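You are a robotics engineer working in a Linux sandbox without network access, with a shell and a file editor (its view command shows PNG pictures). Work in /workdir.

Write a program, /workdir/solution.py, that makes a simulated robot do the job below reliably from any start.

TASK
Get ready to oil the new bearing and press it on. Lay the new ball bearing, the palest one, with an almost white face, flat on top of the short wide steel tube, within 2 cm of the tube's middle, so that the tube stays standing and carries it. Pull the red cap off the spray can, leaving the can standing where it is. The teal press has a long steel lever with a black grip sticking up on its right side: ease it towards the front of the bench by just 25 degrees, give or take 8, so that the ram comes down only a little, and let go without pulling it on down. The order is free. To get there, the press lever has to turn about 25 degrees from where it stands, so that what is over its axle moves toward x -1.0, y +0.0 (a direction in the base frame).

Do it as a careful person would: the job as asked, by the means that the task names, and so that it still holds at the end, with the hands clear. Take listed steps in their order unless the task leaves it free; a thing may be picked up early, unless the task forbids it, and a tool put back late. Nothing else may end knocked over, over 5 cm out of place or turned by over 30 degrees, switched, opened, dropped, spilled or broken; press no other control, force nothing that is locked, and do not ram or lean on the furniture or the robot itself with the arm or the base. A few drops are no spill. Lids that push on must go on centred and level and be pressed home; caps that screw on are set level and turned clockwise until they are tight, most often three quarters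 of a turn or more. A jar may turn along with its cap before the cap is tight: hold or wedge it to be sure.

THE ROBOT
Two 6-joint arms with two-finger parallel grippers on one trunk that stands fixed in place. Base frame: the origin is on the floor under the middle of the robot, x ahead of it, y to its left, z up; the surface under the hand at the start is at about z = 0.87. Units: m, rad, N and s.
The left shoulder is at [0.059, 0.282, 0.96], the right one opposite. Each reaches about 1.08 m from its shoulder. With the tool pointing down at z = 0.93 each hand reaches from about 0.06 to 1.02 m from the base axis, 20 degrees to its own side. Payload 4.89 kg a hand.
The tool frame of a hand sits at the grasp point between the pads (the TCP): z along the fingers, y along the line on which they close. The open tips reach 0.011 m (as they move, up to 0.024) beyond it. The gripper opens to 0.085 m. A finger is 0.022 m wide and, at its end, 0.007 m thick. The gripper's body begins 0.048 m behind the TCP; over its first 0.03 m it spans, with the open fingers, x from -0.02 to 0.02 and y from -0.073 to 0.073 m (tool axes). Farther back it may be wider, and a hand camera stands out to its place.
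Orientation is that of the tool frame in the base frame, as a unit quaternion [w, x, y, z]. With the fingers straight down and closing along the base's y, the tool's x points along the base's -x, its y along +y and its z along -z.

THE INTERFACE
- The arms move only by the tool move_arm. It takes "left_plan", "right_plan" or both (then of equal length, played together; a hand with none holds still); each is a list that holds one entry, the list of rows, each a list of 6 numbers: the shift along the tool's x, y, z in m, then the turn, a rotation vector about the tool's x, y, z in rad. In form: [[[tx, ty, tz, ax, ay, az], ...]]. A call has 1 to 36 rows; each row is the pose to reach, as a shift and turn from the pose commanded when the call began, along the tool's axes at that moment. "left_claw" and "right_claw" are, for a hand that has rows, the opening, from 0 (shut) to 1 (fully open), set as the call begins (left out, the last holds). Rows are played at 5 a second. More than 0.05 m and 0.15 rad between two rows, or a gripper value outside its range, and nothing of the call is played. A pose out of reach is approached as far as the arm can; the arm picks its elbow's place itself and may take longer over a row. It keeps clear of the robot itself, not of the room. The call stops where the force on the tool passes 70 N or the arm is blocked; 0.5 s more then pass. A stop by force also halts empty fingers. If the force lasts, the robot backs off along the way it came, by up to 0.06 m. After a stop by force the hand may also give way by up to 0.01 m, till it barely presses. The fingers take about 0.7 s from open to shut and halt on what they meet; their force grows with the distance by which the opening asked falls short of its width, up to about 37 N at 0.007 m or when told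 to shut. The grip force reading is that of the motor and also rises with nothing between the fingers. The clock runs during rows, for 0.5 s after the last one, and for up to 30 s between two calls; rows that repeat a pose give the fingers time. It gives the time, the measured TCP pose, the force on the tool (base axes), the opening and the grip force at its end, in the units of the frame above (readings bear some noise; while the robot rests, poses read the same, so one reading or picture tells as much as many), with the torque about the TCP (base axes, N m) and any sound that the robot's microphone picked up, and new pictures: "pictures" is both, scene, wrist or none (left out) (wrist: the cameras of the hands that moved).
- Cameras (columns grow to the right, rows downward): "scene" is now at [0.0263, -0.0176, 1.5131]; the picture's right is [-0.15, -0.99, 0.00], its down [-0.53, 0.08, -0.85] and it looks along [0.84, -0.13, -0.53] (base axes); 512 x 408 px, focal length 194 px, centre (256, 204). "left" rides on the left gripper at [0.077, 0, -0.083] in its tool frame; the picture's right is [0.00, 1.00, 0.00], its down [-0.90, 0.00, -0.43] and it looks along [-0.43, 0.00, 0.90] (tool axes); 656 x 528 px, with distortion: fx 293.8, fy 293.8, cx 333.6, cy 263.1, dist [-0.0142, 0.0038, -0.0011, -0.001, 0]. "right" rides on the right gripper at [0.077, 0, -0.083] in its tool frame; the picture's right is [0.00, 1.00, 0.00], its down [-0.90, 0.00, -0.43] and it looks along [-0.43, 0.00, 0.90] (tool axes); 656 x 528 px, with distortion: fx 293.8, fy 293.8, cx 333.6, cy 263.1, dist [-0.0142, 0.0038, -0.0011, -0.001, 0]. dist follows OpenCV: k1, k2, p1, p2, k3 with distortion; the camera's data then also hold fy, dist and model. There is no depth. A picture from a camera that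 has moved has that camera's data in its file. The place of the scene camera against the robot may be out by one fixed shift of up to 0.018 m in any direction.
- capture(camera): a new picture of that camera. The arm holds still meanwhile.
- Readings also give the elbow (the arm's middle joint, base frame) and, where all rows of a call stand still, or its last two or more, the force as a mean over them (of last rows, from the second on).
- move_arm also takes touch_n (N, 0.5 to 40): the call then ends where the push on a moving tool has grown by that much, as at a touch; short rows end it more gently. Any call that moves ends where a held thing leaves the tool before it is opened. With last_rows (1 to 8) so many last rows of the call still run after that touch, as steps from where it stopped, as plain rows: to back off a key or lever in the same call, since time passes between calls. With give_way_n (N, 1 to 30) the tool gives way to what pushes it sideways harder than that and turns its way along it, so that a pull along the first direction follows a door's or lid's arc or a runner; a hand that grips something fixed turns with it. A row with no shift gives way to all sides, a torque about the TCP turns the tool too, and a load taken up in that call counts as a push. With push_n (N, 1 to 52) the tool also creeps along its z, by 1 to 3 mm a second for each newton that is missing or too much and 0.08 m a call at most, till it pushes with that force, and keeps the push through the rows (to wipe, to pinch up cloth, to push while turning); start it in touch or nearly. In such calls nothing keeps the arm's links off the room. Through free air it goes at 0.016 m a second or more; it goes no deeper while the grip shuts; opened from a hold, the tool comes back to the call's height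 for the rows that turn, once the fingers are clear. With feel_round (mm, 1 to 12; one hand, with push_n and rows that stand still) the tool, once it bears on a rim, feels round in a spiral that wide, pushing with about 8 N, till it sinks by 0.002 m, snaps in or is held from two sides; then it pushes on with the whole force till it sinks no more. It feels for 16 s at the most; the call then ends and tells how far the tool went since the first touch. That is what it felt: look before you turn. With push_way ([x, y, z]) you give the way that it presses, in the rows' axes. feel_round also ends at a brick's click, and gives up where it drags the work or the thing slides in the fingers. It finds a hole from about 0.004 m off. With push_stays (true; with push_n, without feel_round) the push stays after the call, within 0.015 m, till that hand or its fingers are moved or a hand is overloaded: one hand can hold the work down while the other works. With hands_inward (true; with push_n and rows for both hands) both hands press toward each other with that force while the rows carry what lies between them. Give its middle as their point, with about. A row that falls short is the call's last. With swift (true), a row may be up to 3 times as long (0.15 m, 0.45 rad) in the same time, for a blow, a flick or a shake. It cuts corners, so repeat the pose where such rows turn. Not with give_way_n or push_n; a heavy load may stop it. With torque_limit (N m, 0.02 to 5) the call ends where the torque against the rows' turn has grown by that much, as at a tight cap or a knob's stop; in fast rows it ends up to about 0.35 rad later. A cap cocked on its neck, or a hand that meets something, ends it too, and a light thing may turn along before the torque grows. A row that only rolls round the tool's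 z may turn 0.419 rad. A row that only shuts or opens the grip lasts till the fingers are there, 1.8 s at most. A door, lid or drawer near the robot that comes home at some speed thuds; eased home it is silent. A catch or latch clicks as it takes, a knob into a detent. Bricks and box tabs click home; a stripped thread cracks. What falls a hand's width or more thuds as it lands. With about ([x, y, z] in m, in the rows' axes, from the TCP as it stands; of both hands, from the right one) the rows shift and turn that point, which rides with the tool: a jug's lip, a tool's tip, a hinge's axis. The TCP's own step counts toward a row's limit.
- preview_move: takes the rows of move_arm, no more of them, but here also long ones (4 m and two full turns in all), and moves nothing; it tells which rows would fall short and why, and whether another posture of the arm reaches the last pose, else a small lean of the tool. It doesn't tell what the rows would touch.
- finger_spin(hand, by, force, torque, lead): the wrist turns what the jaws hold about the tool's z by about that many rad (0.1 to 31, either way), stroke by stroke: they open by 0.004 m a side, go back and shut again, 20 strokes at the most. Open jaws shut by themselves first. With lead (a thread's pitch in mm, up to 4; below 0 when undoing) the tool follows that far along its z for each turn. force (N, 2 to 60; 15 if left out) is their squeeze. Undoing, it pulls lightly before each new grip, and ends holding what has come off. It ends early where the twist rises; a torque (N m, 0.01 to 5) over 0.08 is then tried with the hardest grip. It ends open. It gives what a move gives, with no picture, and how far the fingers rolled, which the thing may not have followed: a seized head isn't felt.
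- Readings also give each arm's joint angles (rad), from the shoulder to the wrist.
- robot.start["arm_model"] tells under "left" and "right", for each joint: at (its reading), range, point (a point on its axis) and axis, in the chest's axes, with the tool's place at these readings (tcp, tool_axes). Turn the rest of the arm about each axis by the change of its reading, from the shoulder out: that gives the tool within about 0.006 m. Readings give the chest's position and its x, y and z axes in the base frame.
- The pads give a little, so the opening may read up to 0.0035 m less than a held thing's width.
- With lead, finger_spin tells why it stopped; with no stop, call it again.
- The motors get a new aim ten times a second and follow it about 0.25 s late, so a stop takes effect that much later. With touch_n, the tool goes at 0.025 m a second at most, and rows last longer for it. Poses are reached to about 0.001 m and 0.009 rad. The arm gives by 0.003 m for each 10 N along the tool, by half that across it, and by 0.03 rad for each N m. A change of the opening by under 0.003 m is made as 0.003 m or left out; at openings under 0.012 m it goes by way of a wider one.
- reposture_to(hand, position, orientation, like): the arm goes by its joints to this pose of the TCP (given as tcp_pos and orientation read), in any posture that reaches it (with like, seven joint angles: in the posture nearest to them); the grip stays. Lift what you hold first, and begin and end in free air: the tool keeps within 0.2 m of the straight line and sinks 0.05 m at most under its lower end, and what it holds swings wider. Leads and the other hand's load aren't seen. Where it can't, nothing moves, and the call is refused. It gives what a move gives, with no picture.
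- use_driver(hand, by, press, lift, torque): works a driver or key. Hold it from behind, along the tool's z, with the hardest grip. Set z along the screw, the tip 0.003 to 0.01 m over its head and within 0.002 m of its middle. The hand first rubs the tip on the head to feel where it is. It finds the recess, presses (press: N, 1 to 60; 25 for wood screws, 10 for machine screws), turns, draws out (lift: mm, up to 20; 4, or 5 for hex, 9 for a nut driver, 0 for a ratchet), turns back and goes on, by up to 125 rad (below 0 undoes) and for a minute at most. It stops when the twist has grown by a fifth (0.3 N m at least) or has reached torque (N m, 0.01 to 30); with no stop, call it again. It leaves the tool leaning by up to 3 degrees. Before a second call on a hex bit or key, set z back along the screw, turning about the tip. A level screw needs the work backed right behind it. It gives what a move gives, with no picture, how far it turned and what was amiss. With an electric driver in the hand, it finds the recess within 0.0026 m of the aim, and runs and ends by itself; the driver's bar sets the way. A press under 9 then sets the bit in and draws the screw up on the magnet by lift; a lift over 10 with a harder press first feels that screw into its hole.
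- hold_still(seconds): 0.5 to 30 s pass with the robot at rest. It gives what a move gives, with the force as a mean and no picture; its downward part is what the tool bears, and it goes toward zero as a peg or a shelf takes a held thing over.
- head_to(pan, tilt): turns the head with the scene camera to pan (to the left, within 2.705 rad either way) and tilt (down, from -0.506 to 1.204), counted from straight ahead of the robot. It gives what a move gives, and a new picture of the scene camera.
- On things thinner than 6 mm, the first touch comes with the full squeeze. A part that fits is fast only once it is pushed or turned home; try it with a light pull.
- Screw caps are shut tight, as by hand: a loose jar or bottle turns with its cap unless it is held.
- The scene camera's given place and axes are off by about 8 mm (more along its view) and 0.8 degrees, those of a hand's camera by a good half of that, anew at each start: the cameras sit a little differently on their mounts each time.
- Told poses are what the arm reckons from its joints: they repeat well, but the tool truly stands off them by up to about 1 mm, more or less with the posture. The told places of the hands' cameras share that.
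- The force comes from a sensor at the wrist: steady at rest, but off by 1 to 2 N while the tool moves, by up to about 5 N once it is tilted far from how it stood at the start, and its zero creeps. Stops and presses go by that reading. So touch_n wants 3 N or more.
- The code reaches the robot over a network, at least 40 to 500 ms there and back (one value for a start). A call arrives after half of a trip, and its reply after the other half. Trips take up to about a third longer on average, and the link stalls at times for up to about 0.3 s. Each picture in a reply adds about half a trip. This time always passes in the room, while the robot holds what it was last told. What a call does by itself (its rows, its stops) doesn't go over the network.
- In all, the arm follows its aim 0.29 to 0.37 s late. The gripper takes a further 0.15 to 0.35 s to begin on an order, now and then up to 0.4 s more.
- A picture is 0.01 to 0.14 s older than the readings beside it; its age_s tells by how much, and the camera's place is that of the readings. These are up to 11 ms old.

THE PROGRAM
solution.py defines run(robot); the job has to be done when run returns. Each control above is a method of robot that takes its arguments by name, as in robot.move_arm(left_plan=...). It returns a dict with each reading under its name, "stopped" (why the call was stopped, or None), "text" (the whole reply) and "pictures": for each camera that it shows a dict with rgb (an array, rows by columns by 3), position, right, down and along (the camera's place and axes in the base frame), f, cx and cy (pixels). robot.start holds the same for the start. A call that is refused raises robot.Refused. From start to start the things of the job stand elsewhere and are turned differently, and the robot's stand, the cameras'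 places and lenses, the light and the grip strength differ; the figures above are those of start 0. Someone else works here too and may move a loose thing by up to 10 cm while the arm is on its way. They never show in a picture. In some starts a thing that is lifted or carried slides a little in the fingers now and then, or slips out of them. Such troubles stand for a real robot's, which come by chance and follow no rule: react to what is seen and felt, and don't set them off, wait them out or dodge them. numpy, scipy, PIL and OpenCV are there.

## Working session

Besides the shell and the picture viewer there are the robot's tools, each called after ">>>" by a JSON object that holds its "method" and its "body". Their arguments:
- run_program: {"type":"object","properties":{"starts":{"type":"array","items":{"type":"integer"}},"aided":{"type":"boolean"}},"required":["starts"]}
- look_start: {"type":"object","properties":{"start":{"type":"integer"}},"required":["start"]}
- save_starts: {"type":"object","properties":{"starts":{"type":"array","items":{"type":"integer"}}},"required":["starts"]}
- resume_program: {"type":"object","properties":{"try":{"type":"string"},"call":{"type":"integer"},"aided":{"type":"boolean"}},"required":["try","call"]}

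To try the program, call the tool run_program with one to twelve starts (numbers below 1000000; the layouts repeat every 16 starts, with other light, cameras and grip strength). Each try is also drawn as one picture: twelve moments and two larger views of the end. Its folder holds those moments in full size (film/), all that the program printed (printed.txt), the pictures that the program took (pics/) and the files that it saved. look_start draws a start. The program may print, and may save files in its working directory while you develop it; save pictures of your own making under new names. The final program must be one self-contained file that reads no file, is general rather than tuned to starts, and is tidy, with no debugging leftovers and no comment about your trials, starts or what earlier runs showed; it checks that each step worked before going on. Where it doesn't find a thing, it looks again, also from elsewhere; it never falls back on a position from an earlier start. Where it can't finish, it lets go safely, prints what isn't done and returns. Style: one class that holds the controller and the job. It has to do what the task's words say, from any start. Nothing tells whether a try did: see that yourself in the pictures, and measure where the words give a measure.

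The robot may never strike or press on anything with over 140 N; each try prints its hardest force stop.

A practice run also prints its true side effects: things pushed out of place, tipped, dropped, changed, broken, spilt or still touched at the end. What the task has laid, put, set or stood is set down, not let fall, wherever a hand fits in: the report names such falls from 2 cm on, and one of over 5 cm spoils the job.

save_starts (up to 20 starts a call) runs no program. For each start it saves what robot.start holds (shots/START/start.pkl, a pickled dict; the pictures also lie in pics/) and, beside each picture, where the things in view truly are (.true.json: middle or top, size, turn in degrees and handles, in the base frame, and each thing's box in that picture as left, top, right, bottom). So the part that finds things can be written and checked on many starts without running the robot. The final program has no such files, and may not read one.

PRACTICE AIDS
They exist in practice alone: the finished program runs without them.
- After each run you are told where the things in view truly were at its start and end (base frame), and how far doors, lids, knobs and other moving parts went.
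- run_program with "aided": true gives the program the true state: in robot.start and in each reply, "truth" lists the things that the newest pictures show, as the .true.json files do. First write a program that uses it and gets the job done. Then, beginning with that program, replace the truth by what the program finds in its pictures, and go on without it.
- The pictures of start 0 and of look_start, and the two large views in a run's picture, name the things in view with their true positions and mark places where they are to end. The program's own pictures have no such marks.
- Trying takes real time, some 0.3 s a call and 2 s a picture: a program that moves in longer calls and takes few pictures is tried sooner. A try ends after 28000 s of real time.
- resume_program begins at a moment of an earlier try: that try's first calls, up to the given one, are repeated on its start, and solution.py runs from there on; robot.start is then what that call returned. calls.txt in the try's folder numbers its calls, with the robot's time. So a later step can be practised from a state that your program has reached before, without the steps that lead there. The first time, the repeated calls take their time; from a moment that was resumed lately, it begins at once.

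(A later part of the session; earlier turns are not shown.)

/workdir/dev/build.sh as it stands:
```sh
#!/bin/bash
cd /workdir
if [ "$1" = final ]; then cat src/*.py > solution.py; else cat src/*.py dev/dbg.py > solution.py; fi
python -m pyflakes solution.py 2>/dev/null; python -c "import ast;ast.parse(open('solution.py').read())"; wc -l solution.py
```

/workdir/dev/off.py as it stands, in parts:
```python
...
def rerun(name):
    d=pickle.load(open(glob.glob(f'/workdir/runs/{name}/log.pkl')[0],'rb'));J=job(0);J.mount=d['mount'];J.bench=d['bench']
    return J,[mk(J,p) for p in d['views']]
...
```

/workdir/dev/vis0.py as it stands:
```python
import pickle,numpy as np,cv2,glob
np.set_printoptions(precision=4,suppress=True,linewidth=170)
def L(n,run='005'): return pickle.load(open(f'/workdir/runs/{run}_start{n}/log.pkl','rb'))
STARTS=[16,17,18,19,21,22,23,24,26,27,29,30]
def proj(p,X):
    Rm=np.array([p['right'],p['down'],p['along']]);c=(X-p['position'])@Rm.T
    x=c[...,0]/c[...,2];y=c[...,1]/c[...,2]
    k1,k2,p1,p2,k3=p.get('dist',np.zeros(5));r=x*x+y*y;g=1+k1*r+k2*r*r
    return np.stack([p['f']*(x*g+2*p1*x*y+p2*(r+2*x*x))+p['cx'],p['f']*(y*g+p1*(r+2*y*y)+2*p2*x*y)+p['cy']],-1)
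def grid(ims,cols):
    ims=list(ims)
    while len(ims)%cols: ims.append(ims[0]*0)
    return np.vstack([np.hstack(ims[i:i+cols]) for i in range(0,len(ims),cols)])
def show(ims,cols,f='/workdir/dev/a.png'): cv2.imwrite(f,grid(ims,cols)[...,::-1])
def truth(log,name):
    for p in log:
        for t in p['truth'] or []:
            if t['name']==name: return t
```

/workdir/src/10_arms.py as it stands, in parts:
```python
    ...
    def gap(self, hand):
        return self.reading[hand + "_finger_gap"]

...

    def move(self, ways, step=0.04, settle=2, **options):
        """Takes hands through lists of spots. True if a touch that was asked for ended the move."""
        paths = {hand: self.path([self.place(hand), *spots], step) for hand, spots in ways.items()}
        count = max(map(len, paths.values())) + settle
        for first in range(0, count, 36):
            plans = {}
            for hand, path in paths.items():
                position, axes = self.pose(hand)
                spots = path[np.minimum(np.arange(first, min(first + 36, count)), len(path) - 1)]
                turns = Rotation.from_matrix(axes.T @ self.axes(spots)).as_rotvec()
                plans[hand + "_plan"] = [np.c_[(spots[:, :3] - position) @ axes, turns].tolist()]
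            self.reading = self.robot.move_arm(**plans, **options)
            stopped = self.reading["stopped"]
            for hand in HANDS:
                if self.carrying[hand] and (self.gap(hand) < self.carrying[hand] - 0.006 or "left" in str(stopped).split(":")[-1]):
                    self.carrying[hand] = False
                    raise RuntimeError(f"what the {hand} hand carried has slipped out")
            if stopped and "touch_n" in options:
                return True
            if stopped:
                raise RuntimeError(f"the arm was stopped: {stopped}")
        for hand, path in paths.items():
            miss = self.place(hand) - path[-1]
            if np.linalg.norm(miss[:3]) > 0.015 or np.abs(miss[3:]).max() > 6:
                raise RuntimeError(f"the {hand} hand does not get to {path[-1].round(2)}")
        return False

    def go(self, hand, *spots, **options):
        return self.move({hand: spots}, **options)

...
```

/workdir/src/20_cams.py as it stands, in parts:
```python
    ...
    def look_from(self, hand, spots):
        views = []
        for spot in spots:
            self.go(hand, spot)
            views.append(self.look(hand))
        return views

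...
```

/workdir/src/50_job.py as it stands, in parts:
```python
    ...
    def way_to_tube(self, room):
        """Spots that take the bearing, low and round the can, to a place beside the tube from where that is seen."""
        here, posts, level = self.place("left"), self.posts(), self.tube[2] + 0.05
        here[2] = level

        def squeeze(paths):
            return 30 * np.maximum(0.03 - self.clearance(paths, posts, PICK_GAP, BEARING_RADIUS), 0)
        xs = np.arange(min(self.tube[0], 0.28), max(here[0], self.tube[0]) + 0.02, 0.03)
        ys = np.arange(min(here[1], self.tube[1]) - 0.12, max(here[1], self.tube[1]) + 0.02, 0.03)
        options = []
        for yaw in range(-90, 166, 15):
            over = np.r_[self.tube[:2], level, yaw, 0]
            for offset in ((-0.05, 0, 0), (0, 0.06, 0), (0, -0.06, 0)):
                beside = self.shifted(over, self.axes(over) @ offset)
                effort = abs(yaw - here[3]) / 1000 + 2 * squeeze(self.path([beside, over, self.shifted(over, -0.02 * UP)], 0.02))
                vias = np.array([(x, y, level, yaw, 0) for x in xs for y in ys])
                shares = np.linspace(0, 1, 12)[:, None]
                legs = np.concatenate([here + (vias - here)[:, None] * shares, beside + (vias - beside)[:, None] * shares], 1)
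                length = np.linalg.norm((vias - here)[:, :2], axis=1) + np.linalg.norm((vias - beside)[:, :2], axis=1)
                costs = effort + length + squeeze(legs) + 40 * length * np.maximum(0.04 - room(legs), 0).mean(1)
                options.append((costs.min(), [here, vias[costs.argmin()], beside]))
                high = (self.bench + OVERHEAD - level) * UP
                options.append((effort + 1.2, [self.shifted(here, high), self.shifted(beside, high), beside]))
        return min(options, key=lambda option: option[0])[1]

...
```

>>> {"method": "run_program", "body": {"starts": [32,34,46]}}

```text
start 32: the program ran to its end; ended at 255 s after 115 calls; force stops 0; side effects: none; picture: runs/006_start32/film.png
truly, at the start (base frame, m): new bearing middle [0.637, 0.37, 0.882], turned -120.0 degrees; wide drift tube middle [0.367, 0.001, 0.89], turned 18.0 degrees; penetrating oil can middle [0.512, 0.111, 0.951], turned 146.0 degrees; press lever middle [0.925, -0.428, 1.402], turned to 0.0 degrees (shut 0.0, open 190.0); lid middle [0.512, 0.111, 1.023], turned 146.0 degrees; press ram middle [0.83, -0.37, 1.325], slid to 0.0 (shut 0.0, open 0.112); narrow drift tube middle [0.63, -0.2, 0.9], turned -90.0 degrees; safety goggles middle [0.371, -0.324, 0.907], turned -78.0 degrees; long bolt middle [0.658, 0.244, 0.884], turned 131.0 degrees; grub screw middle [0.635, 0.211, 0.879], turned 131.0 degrees; inner ring middle [0.637, 0.37, 0.882], turned to 0.0 degrees (shut 0.0, open 360.0); pulley screw middle [0.664, 0.201, 0.885], turned -90.0 degrees; long bolt middle [0.665, 0.233, 0.882], turned 13.0 degrees; rubber foot middle [0.635, 0.179, 0.882], turned -90.0 degrees; belt pulley middle [0.664, 0.201, 0.884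], turned -90.0 degrees; long bolt middle [0.685, 0.249, 0.884], turned -3.0 degrees
truly, at the end (base frame, m): new bearing middle [0.367, 0.0, 0.915], turned -120.0 degrees; wide drift tube middle [0.367, 0.001, 0.89], turned 18.0 degrees; penetrating oil can middle [0.511, 0.111, 0.951], turned 145.0 degrees; press lever middle [0.866, -0.428, 1.41], turned to 23.9 degrees (shut 0.0, open 190.0); rubber mallet middle [0.54, -0.42, 0.899], turned -82.0 degrees; safety goggles middle [0.371, -0.324, 0.907], turned -78.0 degrees; motor end shield middle [0.701, 0.502, 0.916], turned -49.0 degrees; old bearing middle [0.688, 0.457, 0.882], turned -70.0 degrees; steel parts dish middle [0.7, -0.57, 0.891], turned -90.0 degrees; press ram middle [0.83, -0.37, 1.311], slid to 0.0137 (shut 0.0, open 0.112)
truly, parts that move: press lever turns from 0 (shut) to 190 (open) degrees: 0 at the start, 0 to 23.9 on the way, 23.9 at the end; press ram slides from 0 (shut) to 112 (open) mm: 0 at the start, 0 to 13.7 on the way, 13.7 at the end; inner ring turns from 0 (shut) to 360 (open) degrees: 0 at the start, -0.1 to 0 on the way, -0.1 at the end; inner ring turns from 0 (shut) to 360 (open) degrees: 0 at the start, 0 to 0 on the way, 0 at the end; inner ring turns from 0 (shut) to 360 (open) degrees: 0 at the start, 0 to 0 on the way, 0 at the end
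At 90 s: the right hand does not get to [  0.57   0.11   1.21   0.   -22.  ].
At 102 s: the right hand does not get to [  0.57   0.11   1.21   0.   -22.  ].
At 114 s: the right hand does not get to [  0.57   0.11   1.21   0.   -22.  ].
At 124 s: the right hand does not get to [  0.57   0.11   1.21   0.   -22.  ].
At 136 s: the right hand does not get to [  0.57   0.11   1.21   0.   -22.  ].
Not done: pulling the cap off the can

start 34: the program ran to its end; ended at 223 s after 102 calls; force stops 0; side effects: none; picture: runs/006_start34/film.png
truly, at the start (base frame, m): new bearing middle [0.587, 0.37, 0.882], turned -120.0 degrees; wide drift tube middle [0.357, 0.034, 0.89], turned -10.0 degrees; penetrating oil can middle [0.393, -0.043, 0.951], turned 66.0 degrees; press lever middle [0.875, -0.428, 1.402], turned to 0.0 degrees (shut 0.0, open 190.0); press ram middle [0.78, -0.37, 1.325], slid to 0.0 (shut 0.0, open 0.112); lid middle [0.393, -0.043, 1.023], turned 66.0 degrees; narrow drift tube middle [0.58, -0.2, 0.9], turned -90.0 degrees; long bolt middle [0.608, 0.244, 0.884], turned 131.0 degrees; pulley screw middle [0.614, 0.201, 0.885], turned -90.0 degrees; grub screw middle [0.585, 0.211, 0.879], turned 131.0 degrees; long bolt middle [0.615, 0.233, 0.882], turned 13.0 degrees; inner ring middle [0.587, 0.37, 0.882], turned to 0.0 degrees (shut 0.0, open 360.0); long bolt middle [0.635, 0.249, 0.884], turned -3.0 degrees; belt pulley middle [0.614, 0.201, 0.884], turned -90.0 degrees; rubber foot middle [0.585, 0.179, 0.882], turned -90.0 degrees; long bolt middle [0.616, 0.224, 0.88], turned 147.0 degrees
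truly, at the end (base frame, m): new bearing middle [0.357, 0.033, 0.915], turned -165.0 degrees; wide drift tube middle [0.357, 0.034, 0.89], turned -10.0 degrees; penetrating oil can middle [0.393, -0.043, 0.951], turned 66.0 degrees; press lever middle [0.816, -0.428, 1.41], turned to 23.8 degrees (shut 0.0, open 190.0); rubber mallet middle [0.49, -0.42, 0.899], turned -82.0 degrees; safety goggles middle [0.327, -0.322, 0.907], turned -79.0 degrees; motor end shield middle [0.651, 0.502, 0.916], turned -49.0 degrees; press ram middle [0.78, -0.37, 1.311], slid to 0.0137 (shut 0.0, open 0.112); old bearing middle [0.638, 0.457, 0.882], turned -70.0 degrees; steel parts dish middle [0.65, -0.57, 0.891], turned -90.0 degrees
truly, parts that move: press lever turns from 0 (shut) to 190 (open) degrees: 0 at the start, 0 to 23.8 on the way, 23.8 at the end; press ram slides from 0 (shut) to 112 (open) mm: 0 at the start, 0 to 13.7 on the way, 13.7 at the end; inner ring turns from 0 (shut) to 360 (open) degrees: 0 at the start, 0 to 0 on the way, -0 at the end; inner ring turns from 0 (shut) to 360 (open) degrees: 0 at the start, 0 to 0 on the way, 0 at the end; inner ring turns from 0 (shut) to 360 (open) degrees: 0 at the start, 0 to 0 on the way, 0 at the end
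All three steps are done.

start 46: the program ran to its end; ended at 208 s after 102 calls; force stops 0; side effects: none; picture: runs/006_start46/film.png
truly, at the start (base frame, m): new bearing middle [0.587, 0.32, 0.882], turned -120.0 degrees; wide drift tube middle [0.447, -0.169, 0.89], turned -75.0 degrees; penetrating oil can middle [0.435, -0.082, 0.951], turned 46.0 degrees; press lever middle [0.875, -0.478, 1.402], turned to 0.0 degrees (shut 0.0, open 190.0); lid middle [0.435, -0.082, 1.023], turned 46.0 degrees; narrow drift tube middle [0.58, -0.25, 0.9], turned -90.0 degrees; inner ring middle [0.587, 0.32, 0.882], turned to 0.0 degrees (shut 0.0, open 360.0); long bolt middle [0.608, 0.194, 0.884], turned 131.0 degrees; long bolt middle [0.635, 0.199, 0.884], turned -3.0 degrees; long bolt middle [0.615, 0.183, 0.882], turned 13.0 degrees; grub screw middle [0.585, 0.161, 0.879], turned 131.0 degrees; pulley screw middle [0.614, 0.151, 0.885], turned -90.0 degrees; long bolt middle [0.616, 0.174, 0.88], turned 147.0 degrees; belt pulley middle [0.614, 0.151, 0.884], turned -90.0 degrees; rubber foot middle [0.585, 0.129, 0.882], turned -90.0 degrees; short screw middle [0.631, 0.164, 0.881], turned 75.0 degrees
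truly, at the end (base frame, m): new bearing middle [0.447, -0.17, 0.915], turned -61.0 degrees; wide drift tube middle [0.447, -0.169, 0.89], turned -75.0 degrees; penetrating oil can middle [0.435, -0.082, 0.951], turned 47.0 degrees; press lever middle [0.816, -0.478, 1.41], turned to 24.0 degrees (shut 0.0, open 190.0); rubber mallet middle [0.49, -0.47, 0.899], turned -82.0 degrees; safety goggles middle [0.331, -0.375, 0.907], turned -80.0 degrees; press ram middle [0.78, -0.42, 1.311], slid to 0.0138 (shut 0.0, open 0.112); motor end shield middle [0.651, 0.452, 0.916], turned -49.0 degrees; old bearing middle [0.638, 0.407, 0.882], turned -70.0 degrees; steel parts dish middle [0.65, -0.62, 0.891], turned -90.0 degrees; narrow drift tube middle [0.58, -0.25, 0.9], turned -90.0 degrees
truly, parts that move: press lever turns from 0 (shut) to 190 (open) degrees: 0 at the start, 0 to 24 on the way, 24 at the end; inner ring turns from 0 (shut) to 360 (open) degrees: 0 at the start, 0 to 0 on the way, -0 at the end; inner ring turns from 0 (shut) to 360 (open) degrees: 0 at the start, 0 to 0 on the way, 0 at the end; inner ring turns from 0 (shut) to 360 (open) degrees: 0 at the start, 0 to 0 on the way, 0 at the end; press ram slides from 0 (shut) to 112 (open) mm: 0 at the start, 0 to 13.8 on the way, 13.8 at the end
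All three steps are done.
```

View /workdir/runs/006_start32/film.png

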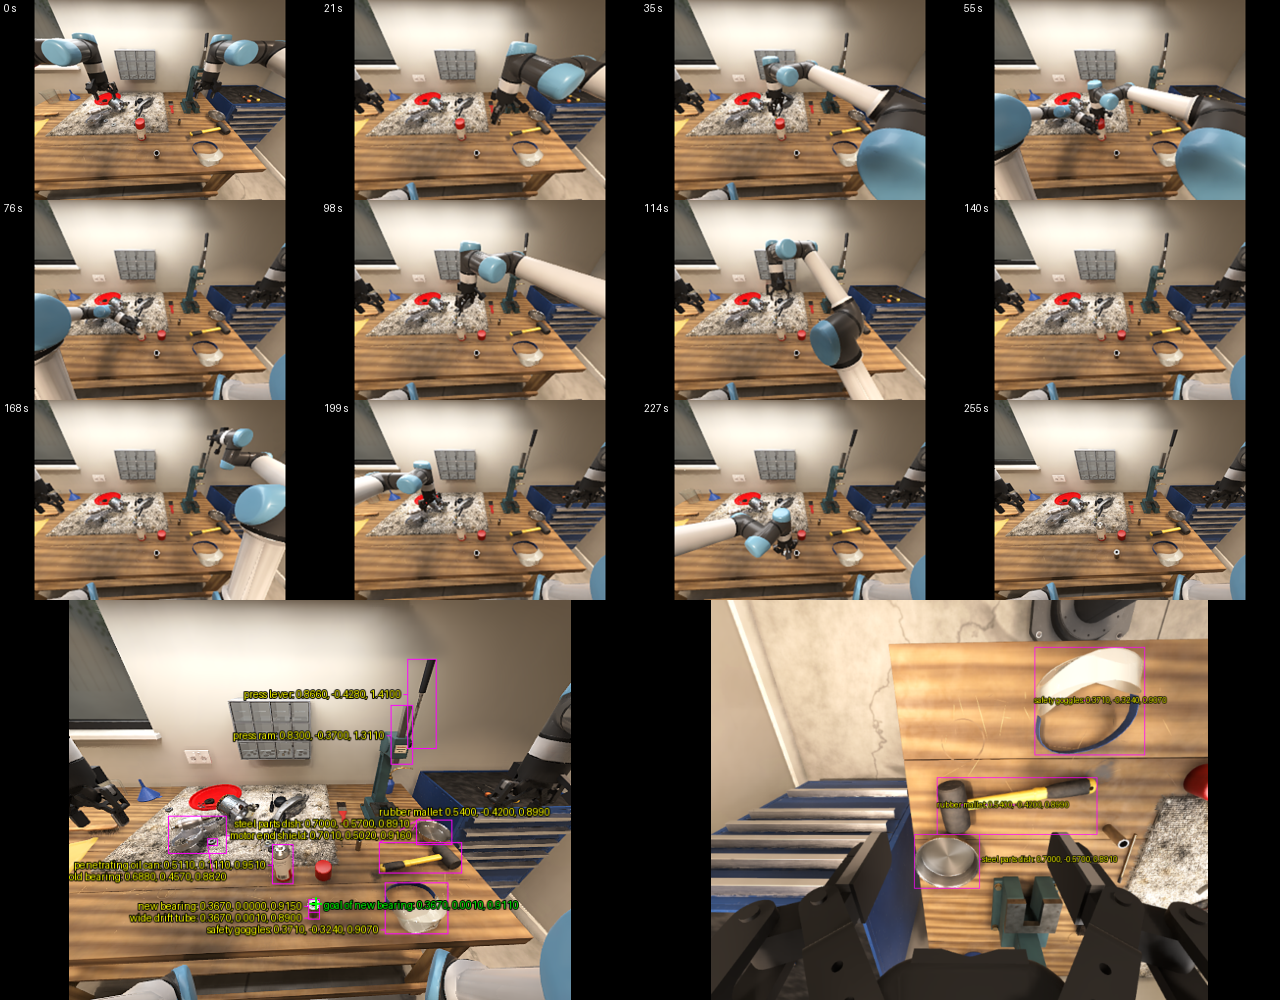

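```bash
cd /workdir/runs/006_start32 && grep -v '^   view' log.txt | cut -c1-230 | sed -n 1,48p
```

```text
2.8 l n10  [0.5754, 0.2967, 1.1189] F [0.1, -0.8, 0.4] [0.6, -0.4, -0.6] gap 0.0853 0.1  
2.8 r n10  [0.4599, -0.1255, 1.1714] F [0.1, -0.8, 0.4] [0.6, -0.4, -0.6] gap 0.0853 0.0  
6.2 l n11  [0.6779, 0.3601, 1.1227] F [-1.2, -0.4, -0.7] [-0.5, -0.3, -0.8] gap 0.0853 0.1  
6.2 r n11  [0.5807, -0.0399, 1.1832] F [-1.2, -0.4, -0.7] [-0.5, -0.3, -0.8] gap 0.0853 0.0  
9.7 l n11  [0.5758, 0.4233, 1.1196] F [0.0, 0.0, 0.2] [-0.1, 0.3, 0.0] gap 0.0853 0.1  
9.7 r n11  [0.4596, 0.0454, 1.1722] F [0.0, 0.0, 0.2] [-0.1, 0.3, 0.0] gap 0.0853 0.0  
9.7 calibrate [[view0 view2 view4 view6] [0.66 0.36]] -> 0.8774
9.7 calibrate [[view1 view3 view5 view7] [ 0.56 -0.04]] -> 0.8776
14.9 r n15  [0.4198, -0.5205, 1.22] F [-0.7, 0.0, -0.1] [0.4, 0.5, 0.1] gap 0.0853 0.1  
18.1 l n12  [0.4201, 0.4995, 1.221] F [-0.2, 0.0, -0.2] [-0.1, 0.4, -0.2] gap 0.0853 0.0  
21.4 r n13  [0.3749, -0.1041, 1.2076] F [-0.3, -0.5, -0.4] [0.1, -0.2, -0.5] gap 0.0853 0.0  
24.7 r n11  [0.4782, -0.039, 1.2114] F [0.1, 0.1, -0.4] [-0.5, -0.2, -0.7] gap 0.0853 0.0  
27.9 r n11  [0.3751, 0.0229, 1.2072] F [0.5, -0.5, 0.0] [-0.2, -0.2, 0.5] gap 0.0853 0.0  
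27.9 rings [[view8 view9 view10] [ 0.42   -0.04    0.9585] 0.3500 0.9140 tube] -> [[[0.3665 0.0011 0.9107] 0.9389]]
27.9 rings [[view8 view9 view10] [ 0.42   -0.04    0.9585] 0.3000 1.0500 cap] -> [[[0.5105 0.1109 1.0452] 0.9453]]
27.9 cap_is_off [] -> False
34.7 r n20  [0.5103, 0.1102, 1.1443] F [0.2, -0.3, -0.3] [0.0, 0.0, -0.4] gap 0.0853 0.0  
34.7 confirm [view11 cap [0.5105 0.1109 1.0452] 0.0300] -> [0.5112 0.1111 1.0452]
40.0 l n21  [0.5741, 0.2804, 1.1213] F [-1.5, 0.2, -0.3] [0.3, 0.2, -0.1] gap 0.0853 0.1  
40.0 confirm [view12 cap [0.5112 0.1111 1.0452] 0.0300] -> [0.5112 0.1111 1.0452]
42.2 l n6  [0.5517, 0.225, 0.9908] F [-1.3, 0.6, -0.2] [0.0, 0.1, -0.2] gap 0.0853 0.0  
42.2 confirm [view13 cap [0.5112 0.1111 1.0452] 0.0100] -> [0.5113 0.1112 1.0452]
44.0 l n4  [0.5349, 0.1771, 0.9614] F [-1.2, 0.7, -0.2] [-0.1, -0.1, 0.0] gap 0.0853 0.0  
44.0 confirm [view14 cap [0.5113 0.1112 1.0452] 0.0100] -> [0.5113 0.1113 1.0452]
48.0 l n4 {'touch_n': 5} [0.5133, 0.1165, 0.961] F [-1.1, 0.6, -0.6] [0.0, 0.3, -0.2] gap 0.0853 0.0  
50.3 l n1 {'left_claw': 0.0} [0.5138, 0.1167, 0.9614] F [-1.3, 0.6, -0.6] [0.0, 0.1, -0.3] gap 0.0656 40.1  
50.3 confirm [view15 cap [0.5113 0.1113 1.0452] 0.0100] -> [0.5105 0.1118 1.0452]
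50.3 hold_can [] -> -110
50.3 way_for_cap [[ 0.5105  0.1118  1.0272 70.      0.    ] arr(441, 441, 3) arr(441, 441) arr(441, 441)] -> [[ 0.5105  0.1118  1.0822 70.      0.    ] [ 0.5105 -0.0132  1.0822 70.      0.    ] [ 0.5105 -0.0391  0.9265 70.      0.
52.2 r n4  [0.5106, 0.1128, 1.0775] F [-1.2, 0.8, -0.6] [0.2, -0.2, 0.1] gap 0.0853 0.0  
55.4 r n4 {'touch_n': 5} [0.5098, 0.1116, 1.0277] F [-1.2, 0.8, -0.5] [0.2, -0.1, 0.2] gap 0.0853 0.1  
57.7 r n1 {'right_claw': 0.0} [0.5107, 0.1114, 1.0283] F [-2.2, 0.9, -0.5] [0.7, -0.2, 3.2] gap 0.0651 40.1  
60.7 r n11  [0.5098, 0.1117, 1.0446] F [-1.4, 1.2, 1.2] [0.2, 0.2, -0.8] gap 0.0651 40.5  ['heard: pop']
65.3 r n19  [0.5101, -0.0386, 0.9265] F [-1.9, 1.4, 1.2] [-0.2, 0.1, -0.2] gap 0.0651 40.0  
68.3 r n15 {'touch_n': 3} [0.511, -0.0384, 0.8986] F [-1.4, 0.4, -0.8] [-0.4, 0.3, 0.7] gap 0.0651 40.3 stopped in row 12 (right hand): the force on the tool changed by as much as was asked; the commanded pose now lies on the row'
   TEXT time: 68.3 | left_tcp_pos: [0.5134, 0.1167, 0.9614] | left_orientation: [0.307, 0.692, 0.483, -0.441] | left_ft_force: [-1.4, 0.4, -0.8] | left_moment: [-0.11, -0.05, 0.24] | left_finger_gap: 0.0656 | left_grip_force: 40.5
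69.9 r n1 {'right_claw': 0.9894117647058823} [0.511, -0.0384, 0.8986] F [-1.7, 0.7, -0.5] [-0.2, 0.5, 0.1] gap 0.084 0.0  
71.0 l n6 {'touch_n': 3} [0.5134, 0.1166, 0.9614] F [-1.8, 0.4, 0.5] [-0.4, 0.4, 0.3] gap 0.0656 40.4 stopped in row 2 (left hand): the force on the tool changed by as much as was asked; the commanded pose now lies on the row's li
   TEXT time: 71.0 | left_tcp_pos: [0.5134, 0.1166, 0.9614] | left_orientation: [0.308, 0.691, 0.483, -0.441] | left_ft_force: [-1.8, 0.4, 0.5] | left_moment: [-0.05, -0.08, 0.16] | left_finger_gap: 0.0656 | left_grip_force: 40.4 
76.0 r n21  [0.4199, -0.5203, 1.2197] F [-1.9, 1.3, -0.7] [-0.1, 0.1, -0.3] gap 0.084 0.0  
77.3 l n1 {'left_claw': 0.9952941176470589} [0.5135, 0.1169, 0.9614] F [-1.7, 0.2, -0.6] [-0.1, 0.7, -0.5] gap 0.0848 0.0  
83.4 l n26  [0.4209, 0.4998, 1.2204] F [-0.6, 0.0, -0.4] [0.0, 0.0, -0.3] gap 0.0848 0.1  
87.6 r n17  [0.4666, 0.0487, 1.2066] F [-0.9, 0.3, -0.2] [0.8, -0.1, -0.5] gap 0.084 0.0  
90.1 r n11  [0.5386, 0.0935, 1.2097] F [0.0, 0.0, 0.4] [-0.8, 0.0, 0.0] gap 0.084 0.1  
90.1 cap_is_off [] RAISED RuntimeError('the right hand does not get to [  0.57   0.11   1.21   0.   -22.  ]')
94.3 r n16  [0.4198, -0.5202, 1.2196] F [-0.5, 0.2, 0.6] [-0.1, 0.3, 0.0] gap 0.084 0.1  
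98.5 r n17  [0.4641, 0.0486, 1.2075] F [-0.5, -0.2, 0.5] [0.1, -0.3, -0.2] gap 0.084 0.1  
101.8 r n11  [0.5386, 0.0933, 1.2096] F [-0.5, 0.2, 0.4] [-0.8, -0.2, -0.1] gap 0.084 0.1  
```

```bash
cd /workdir/runs/006_start46 && grep -v '^   TEXT' log.txt | sed -n '/left_claw.: 0.99/,$p' | grep -v '^   view' | sed 's/ F \[[^]]*\] \[[^]]*\]//' | cut -c1-200 | grep -v '^[0-9.]* [lr] n[0-9]*  ' ; grep -m1 stopped log.txt | cut -c130-500; cd ../../dev; python - <<'EOF'
from off import *
J,V=rerun('006_start46');print(len(V))
show([cv2.resize(V[i].rgb.astype(np.uint8),(492,396),interpolation=cv2.INTER_AREA) for i in (16,17,18,19,20,26,31,33,35)],3)
EOF
```

```text
73.2 l n1 {'left_claw': 0.9941176470588236} [0.4361, -0.0788, 0.9615] gap 0.0844 0.0  
88.1 rings [[view16 view17 view18] [ 0.4352 -0.0827  0.9581] 0.3500 0.9136 tube] -> [[[ 0.4463 -0.1698  0.9136] 0.9106]]
88.1 rings [[view16 view17 view18] [ 0.4352 -0.0827  0.9581] 0.3000 1.0496 cap] -> []
88.1 rings [[view16 view17 view18] [ 0.4352 -0.0827  0.9581] 0.3500 0.9196 cap] -> [[[ 0.3003 -0.1263  0.9147] 0.9782]]
88.1 cap_is_off [] -> True
99.0 teal_column [[view19 view20]] -> [ 0.9  -0.42  0.  ]
104.4 grip_in [[view21 view22] [ 0.9    -0.42    1.5001]] -> [[ 0.9141 -0.4786  1.5075] 0.3584]
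104.4 lever_is_eased [] -> False
107.1 r n8 {'right_claw': 0.7} [0.754, -0.479, 1.5078] gap 0.06 0.1  
111.9 r n4 {'touch_n': 8} [0.9139, -0.4786, 1.5075] gap 0.06 0.2  
113.3 r n1 {'right_claw': 0.0} [0.9136, -0.478, 1.5075] gap 0.0261 32.7  
120.3 r n1 {'right_claw': 0.7647058823529411} [0.8071, -0.4779, 1.5226] gap 0.0655 0.1  
126.0 r n1 {'right_claw': 1.0} [0.4148, -0.5222, 1.2249] gap 0.0853 0.0  
131.3 grip_in [[view23 view24] [ 0.8048 -0.4786  1.5229]] -> [[ 0.8097 -0.4787  1.517 ] -0.0712]
131.3 lever_is_eased [] -> True
145.6 rings [[view25 view26 view27] [ 0.4463 -0.1698  0.9136] 0.0600 0.9246 bearing] -> []
145.6 rings [[view25 view26 view27] [ 0.4463 -0.1698  0.9101] 0.3000 0.9136 tube] -> [[[ 0.4464 -0.1704  0.9109] 0.8975]]
145.6 bearing_is_laid [] -> False
157.0 rings [[view28 view29 view30] [0.62   0.36   0.8701] 0.2500 0.8846 bearing] -> [[[0.5868 0.3187 0.8875] 0.8721] [[0.6378 0.4063 0.8877] 0.7578]]
157.0 paleness [[view28 view29 view30] [0.5868 0.3187 0.8875]] -> [5.4424 5.1934 5.3631]
157.0 paleness [[view28 view29 view30] [0.6378 0.4063 0.8877]] -> [5.0547 4.7979 5.2487]
157.0 find_new_bearing [] -> [0.5868 0.3187 0.8875]
162.8 l n11 {'left_claw': 0.6470588235294117} [0.5863, 0.3185, 1.1202] gap 0.0557 0.0  
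164.7 confirm [view31 bearing [0.5868 0.3187 0.8875] 0.0200] -> [0.5871 0.3188 0.8875]
166.3 confirm [view32 bearing [0.5871 0.3188 0.8875] 0.0080] -> [0.5874 0.3189 0.8875]
169.8 l n9 {'touch_n': 4} [0.5875, 0.3189, 0.897] gap 0.0557 0.5 stopped in row 9 (left hand): the force on the tool changed by as much as was asked; the commanded pose now lies on the row's line, as 
173.0 l n1 {'left_claw': 0.0} [0.5876, 0.3189, 0.9004] gap 0.0348 32.6  
173.0 way_to_tube [<function BenchJob.room.<locals>.at at 0x7f469ec17ec0>] -> [[ 0.5876  0.3189  0.9609 15.1741  0.2272] [ 0.58   -0.2004  0.9609 75.      0.    ] [ 0.5044 -0.186   0.9609 75.      0. 
180.2 bearing_in_hand [view33] -> [-0.0003 -0.0007 -0.027 ]
180.2 confirm [view33 tube [ 0.4464 -0.1704  0.9109] 0.1300] -> [ 0.4462 -0.1697  0.9109]
184.9 l n9 {'touch_n': 3} [0.4466, -0.1691, 0.9379] gap 0.0348 33.4 stopped in row 7 (left hand): the force on the tool changed by as much as was asked; the commanded pose now lies on the row's line, 
186.3 l n1 {'left_claw': 0.6329411764705882} [0.4466, -0.1691, 0.9379] gap 0.0536 0.0  
193.1 l n1 {'left_claw': 1.0} [0.4164, 0.4995, 1.2222] gap 0.0853 0.2  
203.9 rings [[view34 view35 view36] [ 0.4462 -0.1697  0.9109] 0.0600 0.9219 bearing] -> [[[ 0.4462 -0.1706  0.9207] 0.8812]]
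203.9 bearing_is_laid [] -> True
and): the force on the tool changed by as much as was asked; the commanded pose now lies on the row's line, as far along as the tool got 
37
```

View /workdir/dev/a.png

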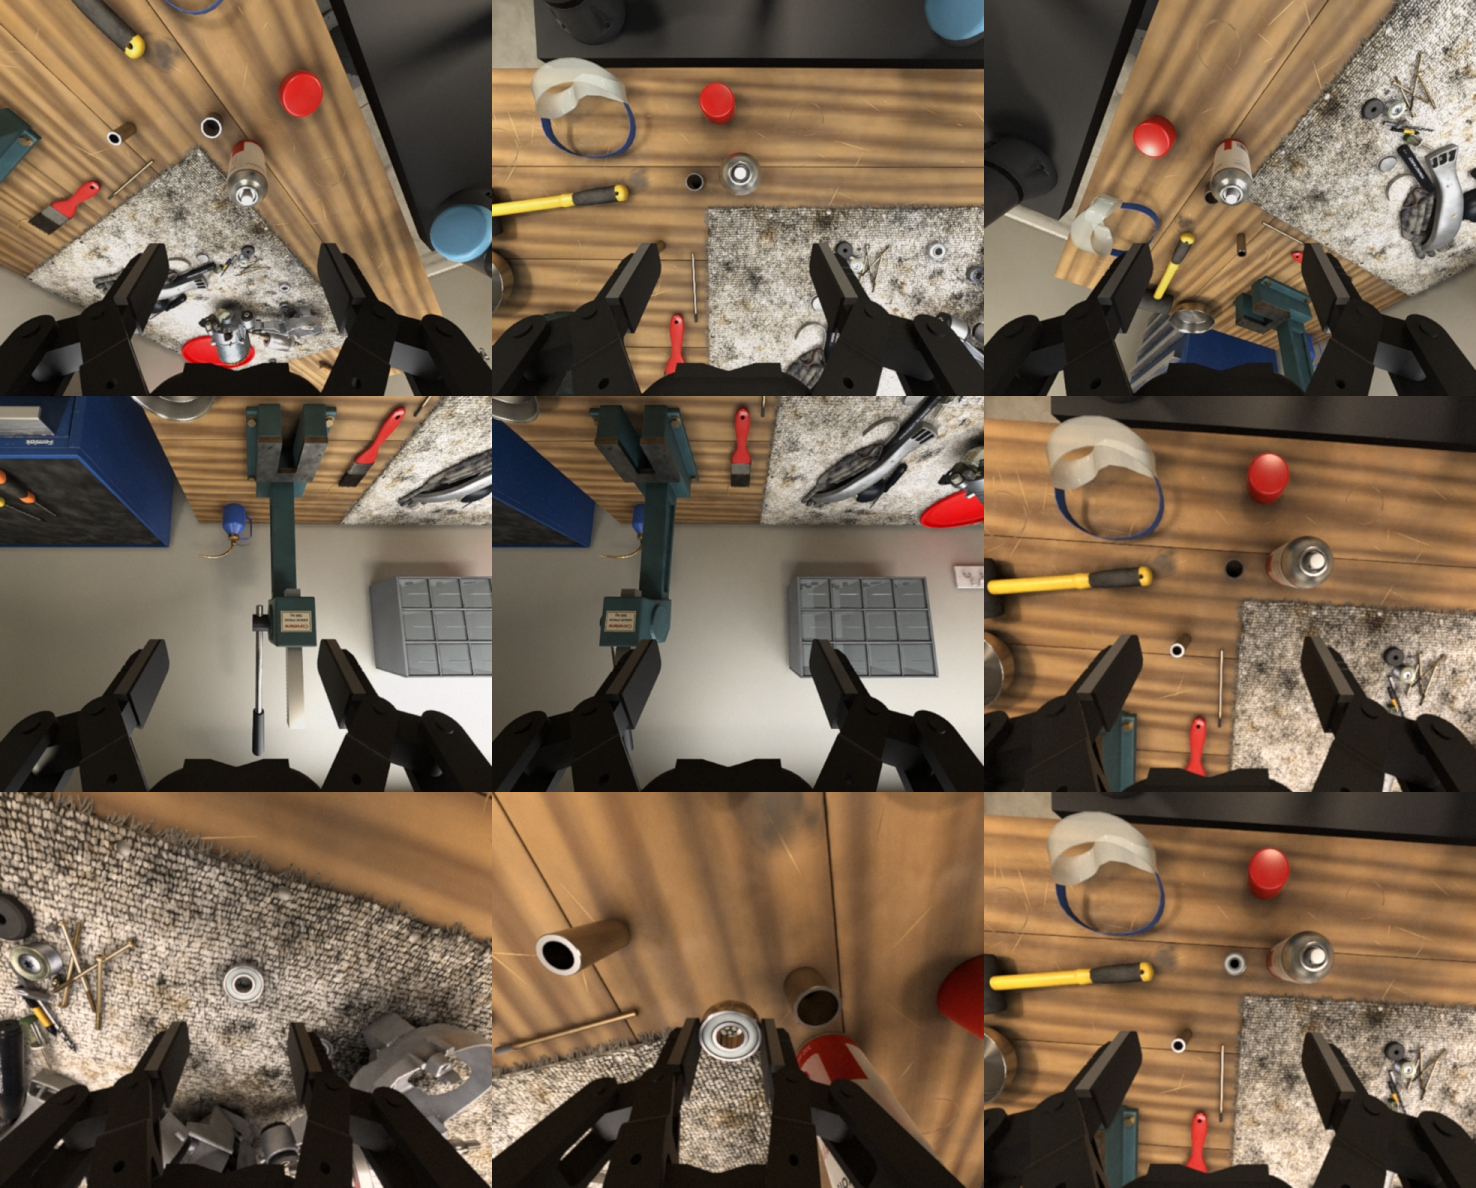

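```bash
cd /workdir/src && python - <<'EOF'
s=open('10_arms.py').read()
s=s.replace("def move(self, ways, step=0.04, settle=2, **options):","def move(self, ways, step=0.04, settle=2, slack=0.015, **options):")
s=s.replace(''' and (self.gap(hand) < self.carrying[hand] - 0.006 or "left" in str(stopped).split(":")[-1]):''',''' and self.gap(hand) < self.carrying[hand] - 0.006:''')
s=s.replace("if np.linalg.norm(miss[:3]) > 0.015 or np.abs(miss[3:]).max() > 6:","if np.linalg.norm(miss[:3]) + 0.15 * np.radians(np.hypot(*miss[3:])) > slack:")
open('10_arms.py','w').write(s)
s=open('20_cams.py').read()
s=s.replace("            self.go(hand, spot)\n","            self.go(hand, spot, slack=0.15)\n")
open('20_cams.py','w').write(s)
s=open('50_job.py').read()
s=s.replace("self.tube[2] + 0.05\n","self.tube[2] + 0.055\n")
open('50_job.py','w').write(s)
EOF
cd ../dev && ./build.sh
```

```text
891 solution.py
```

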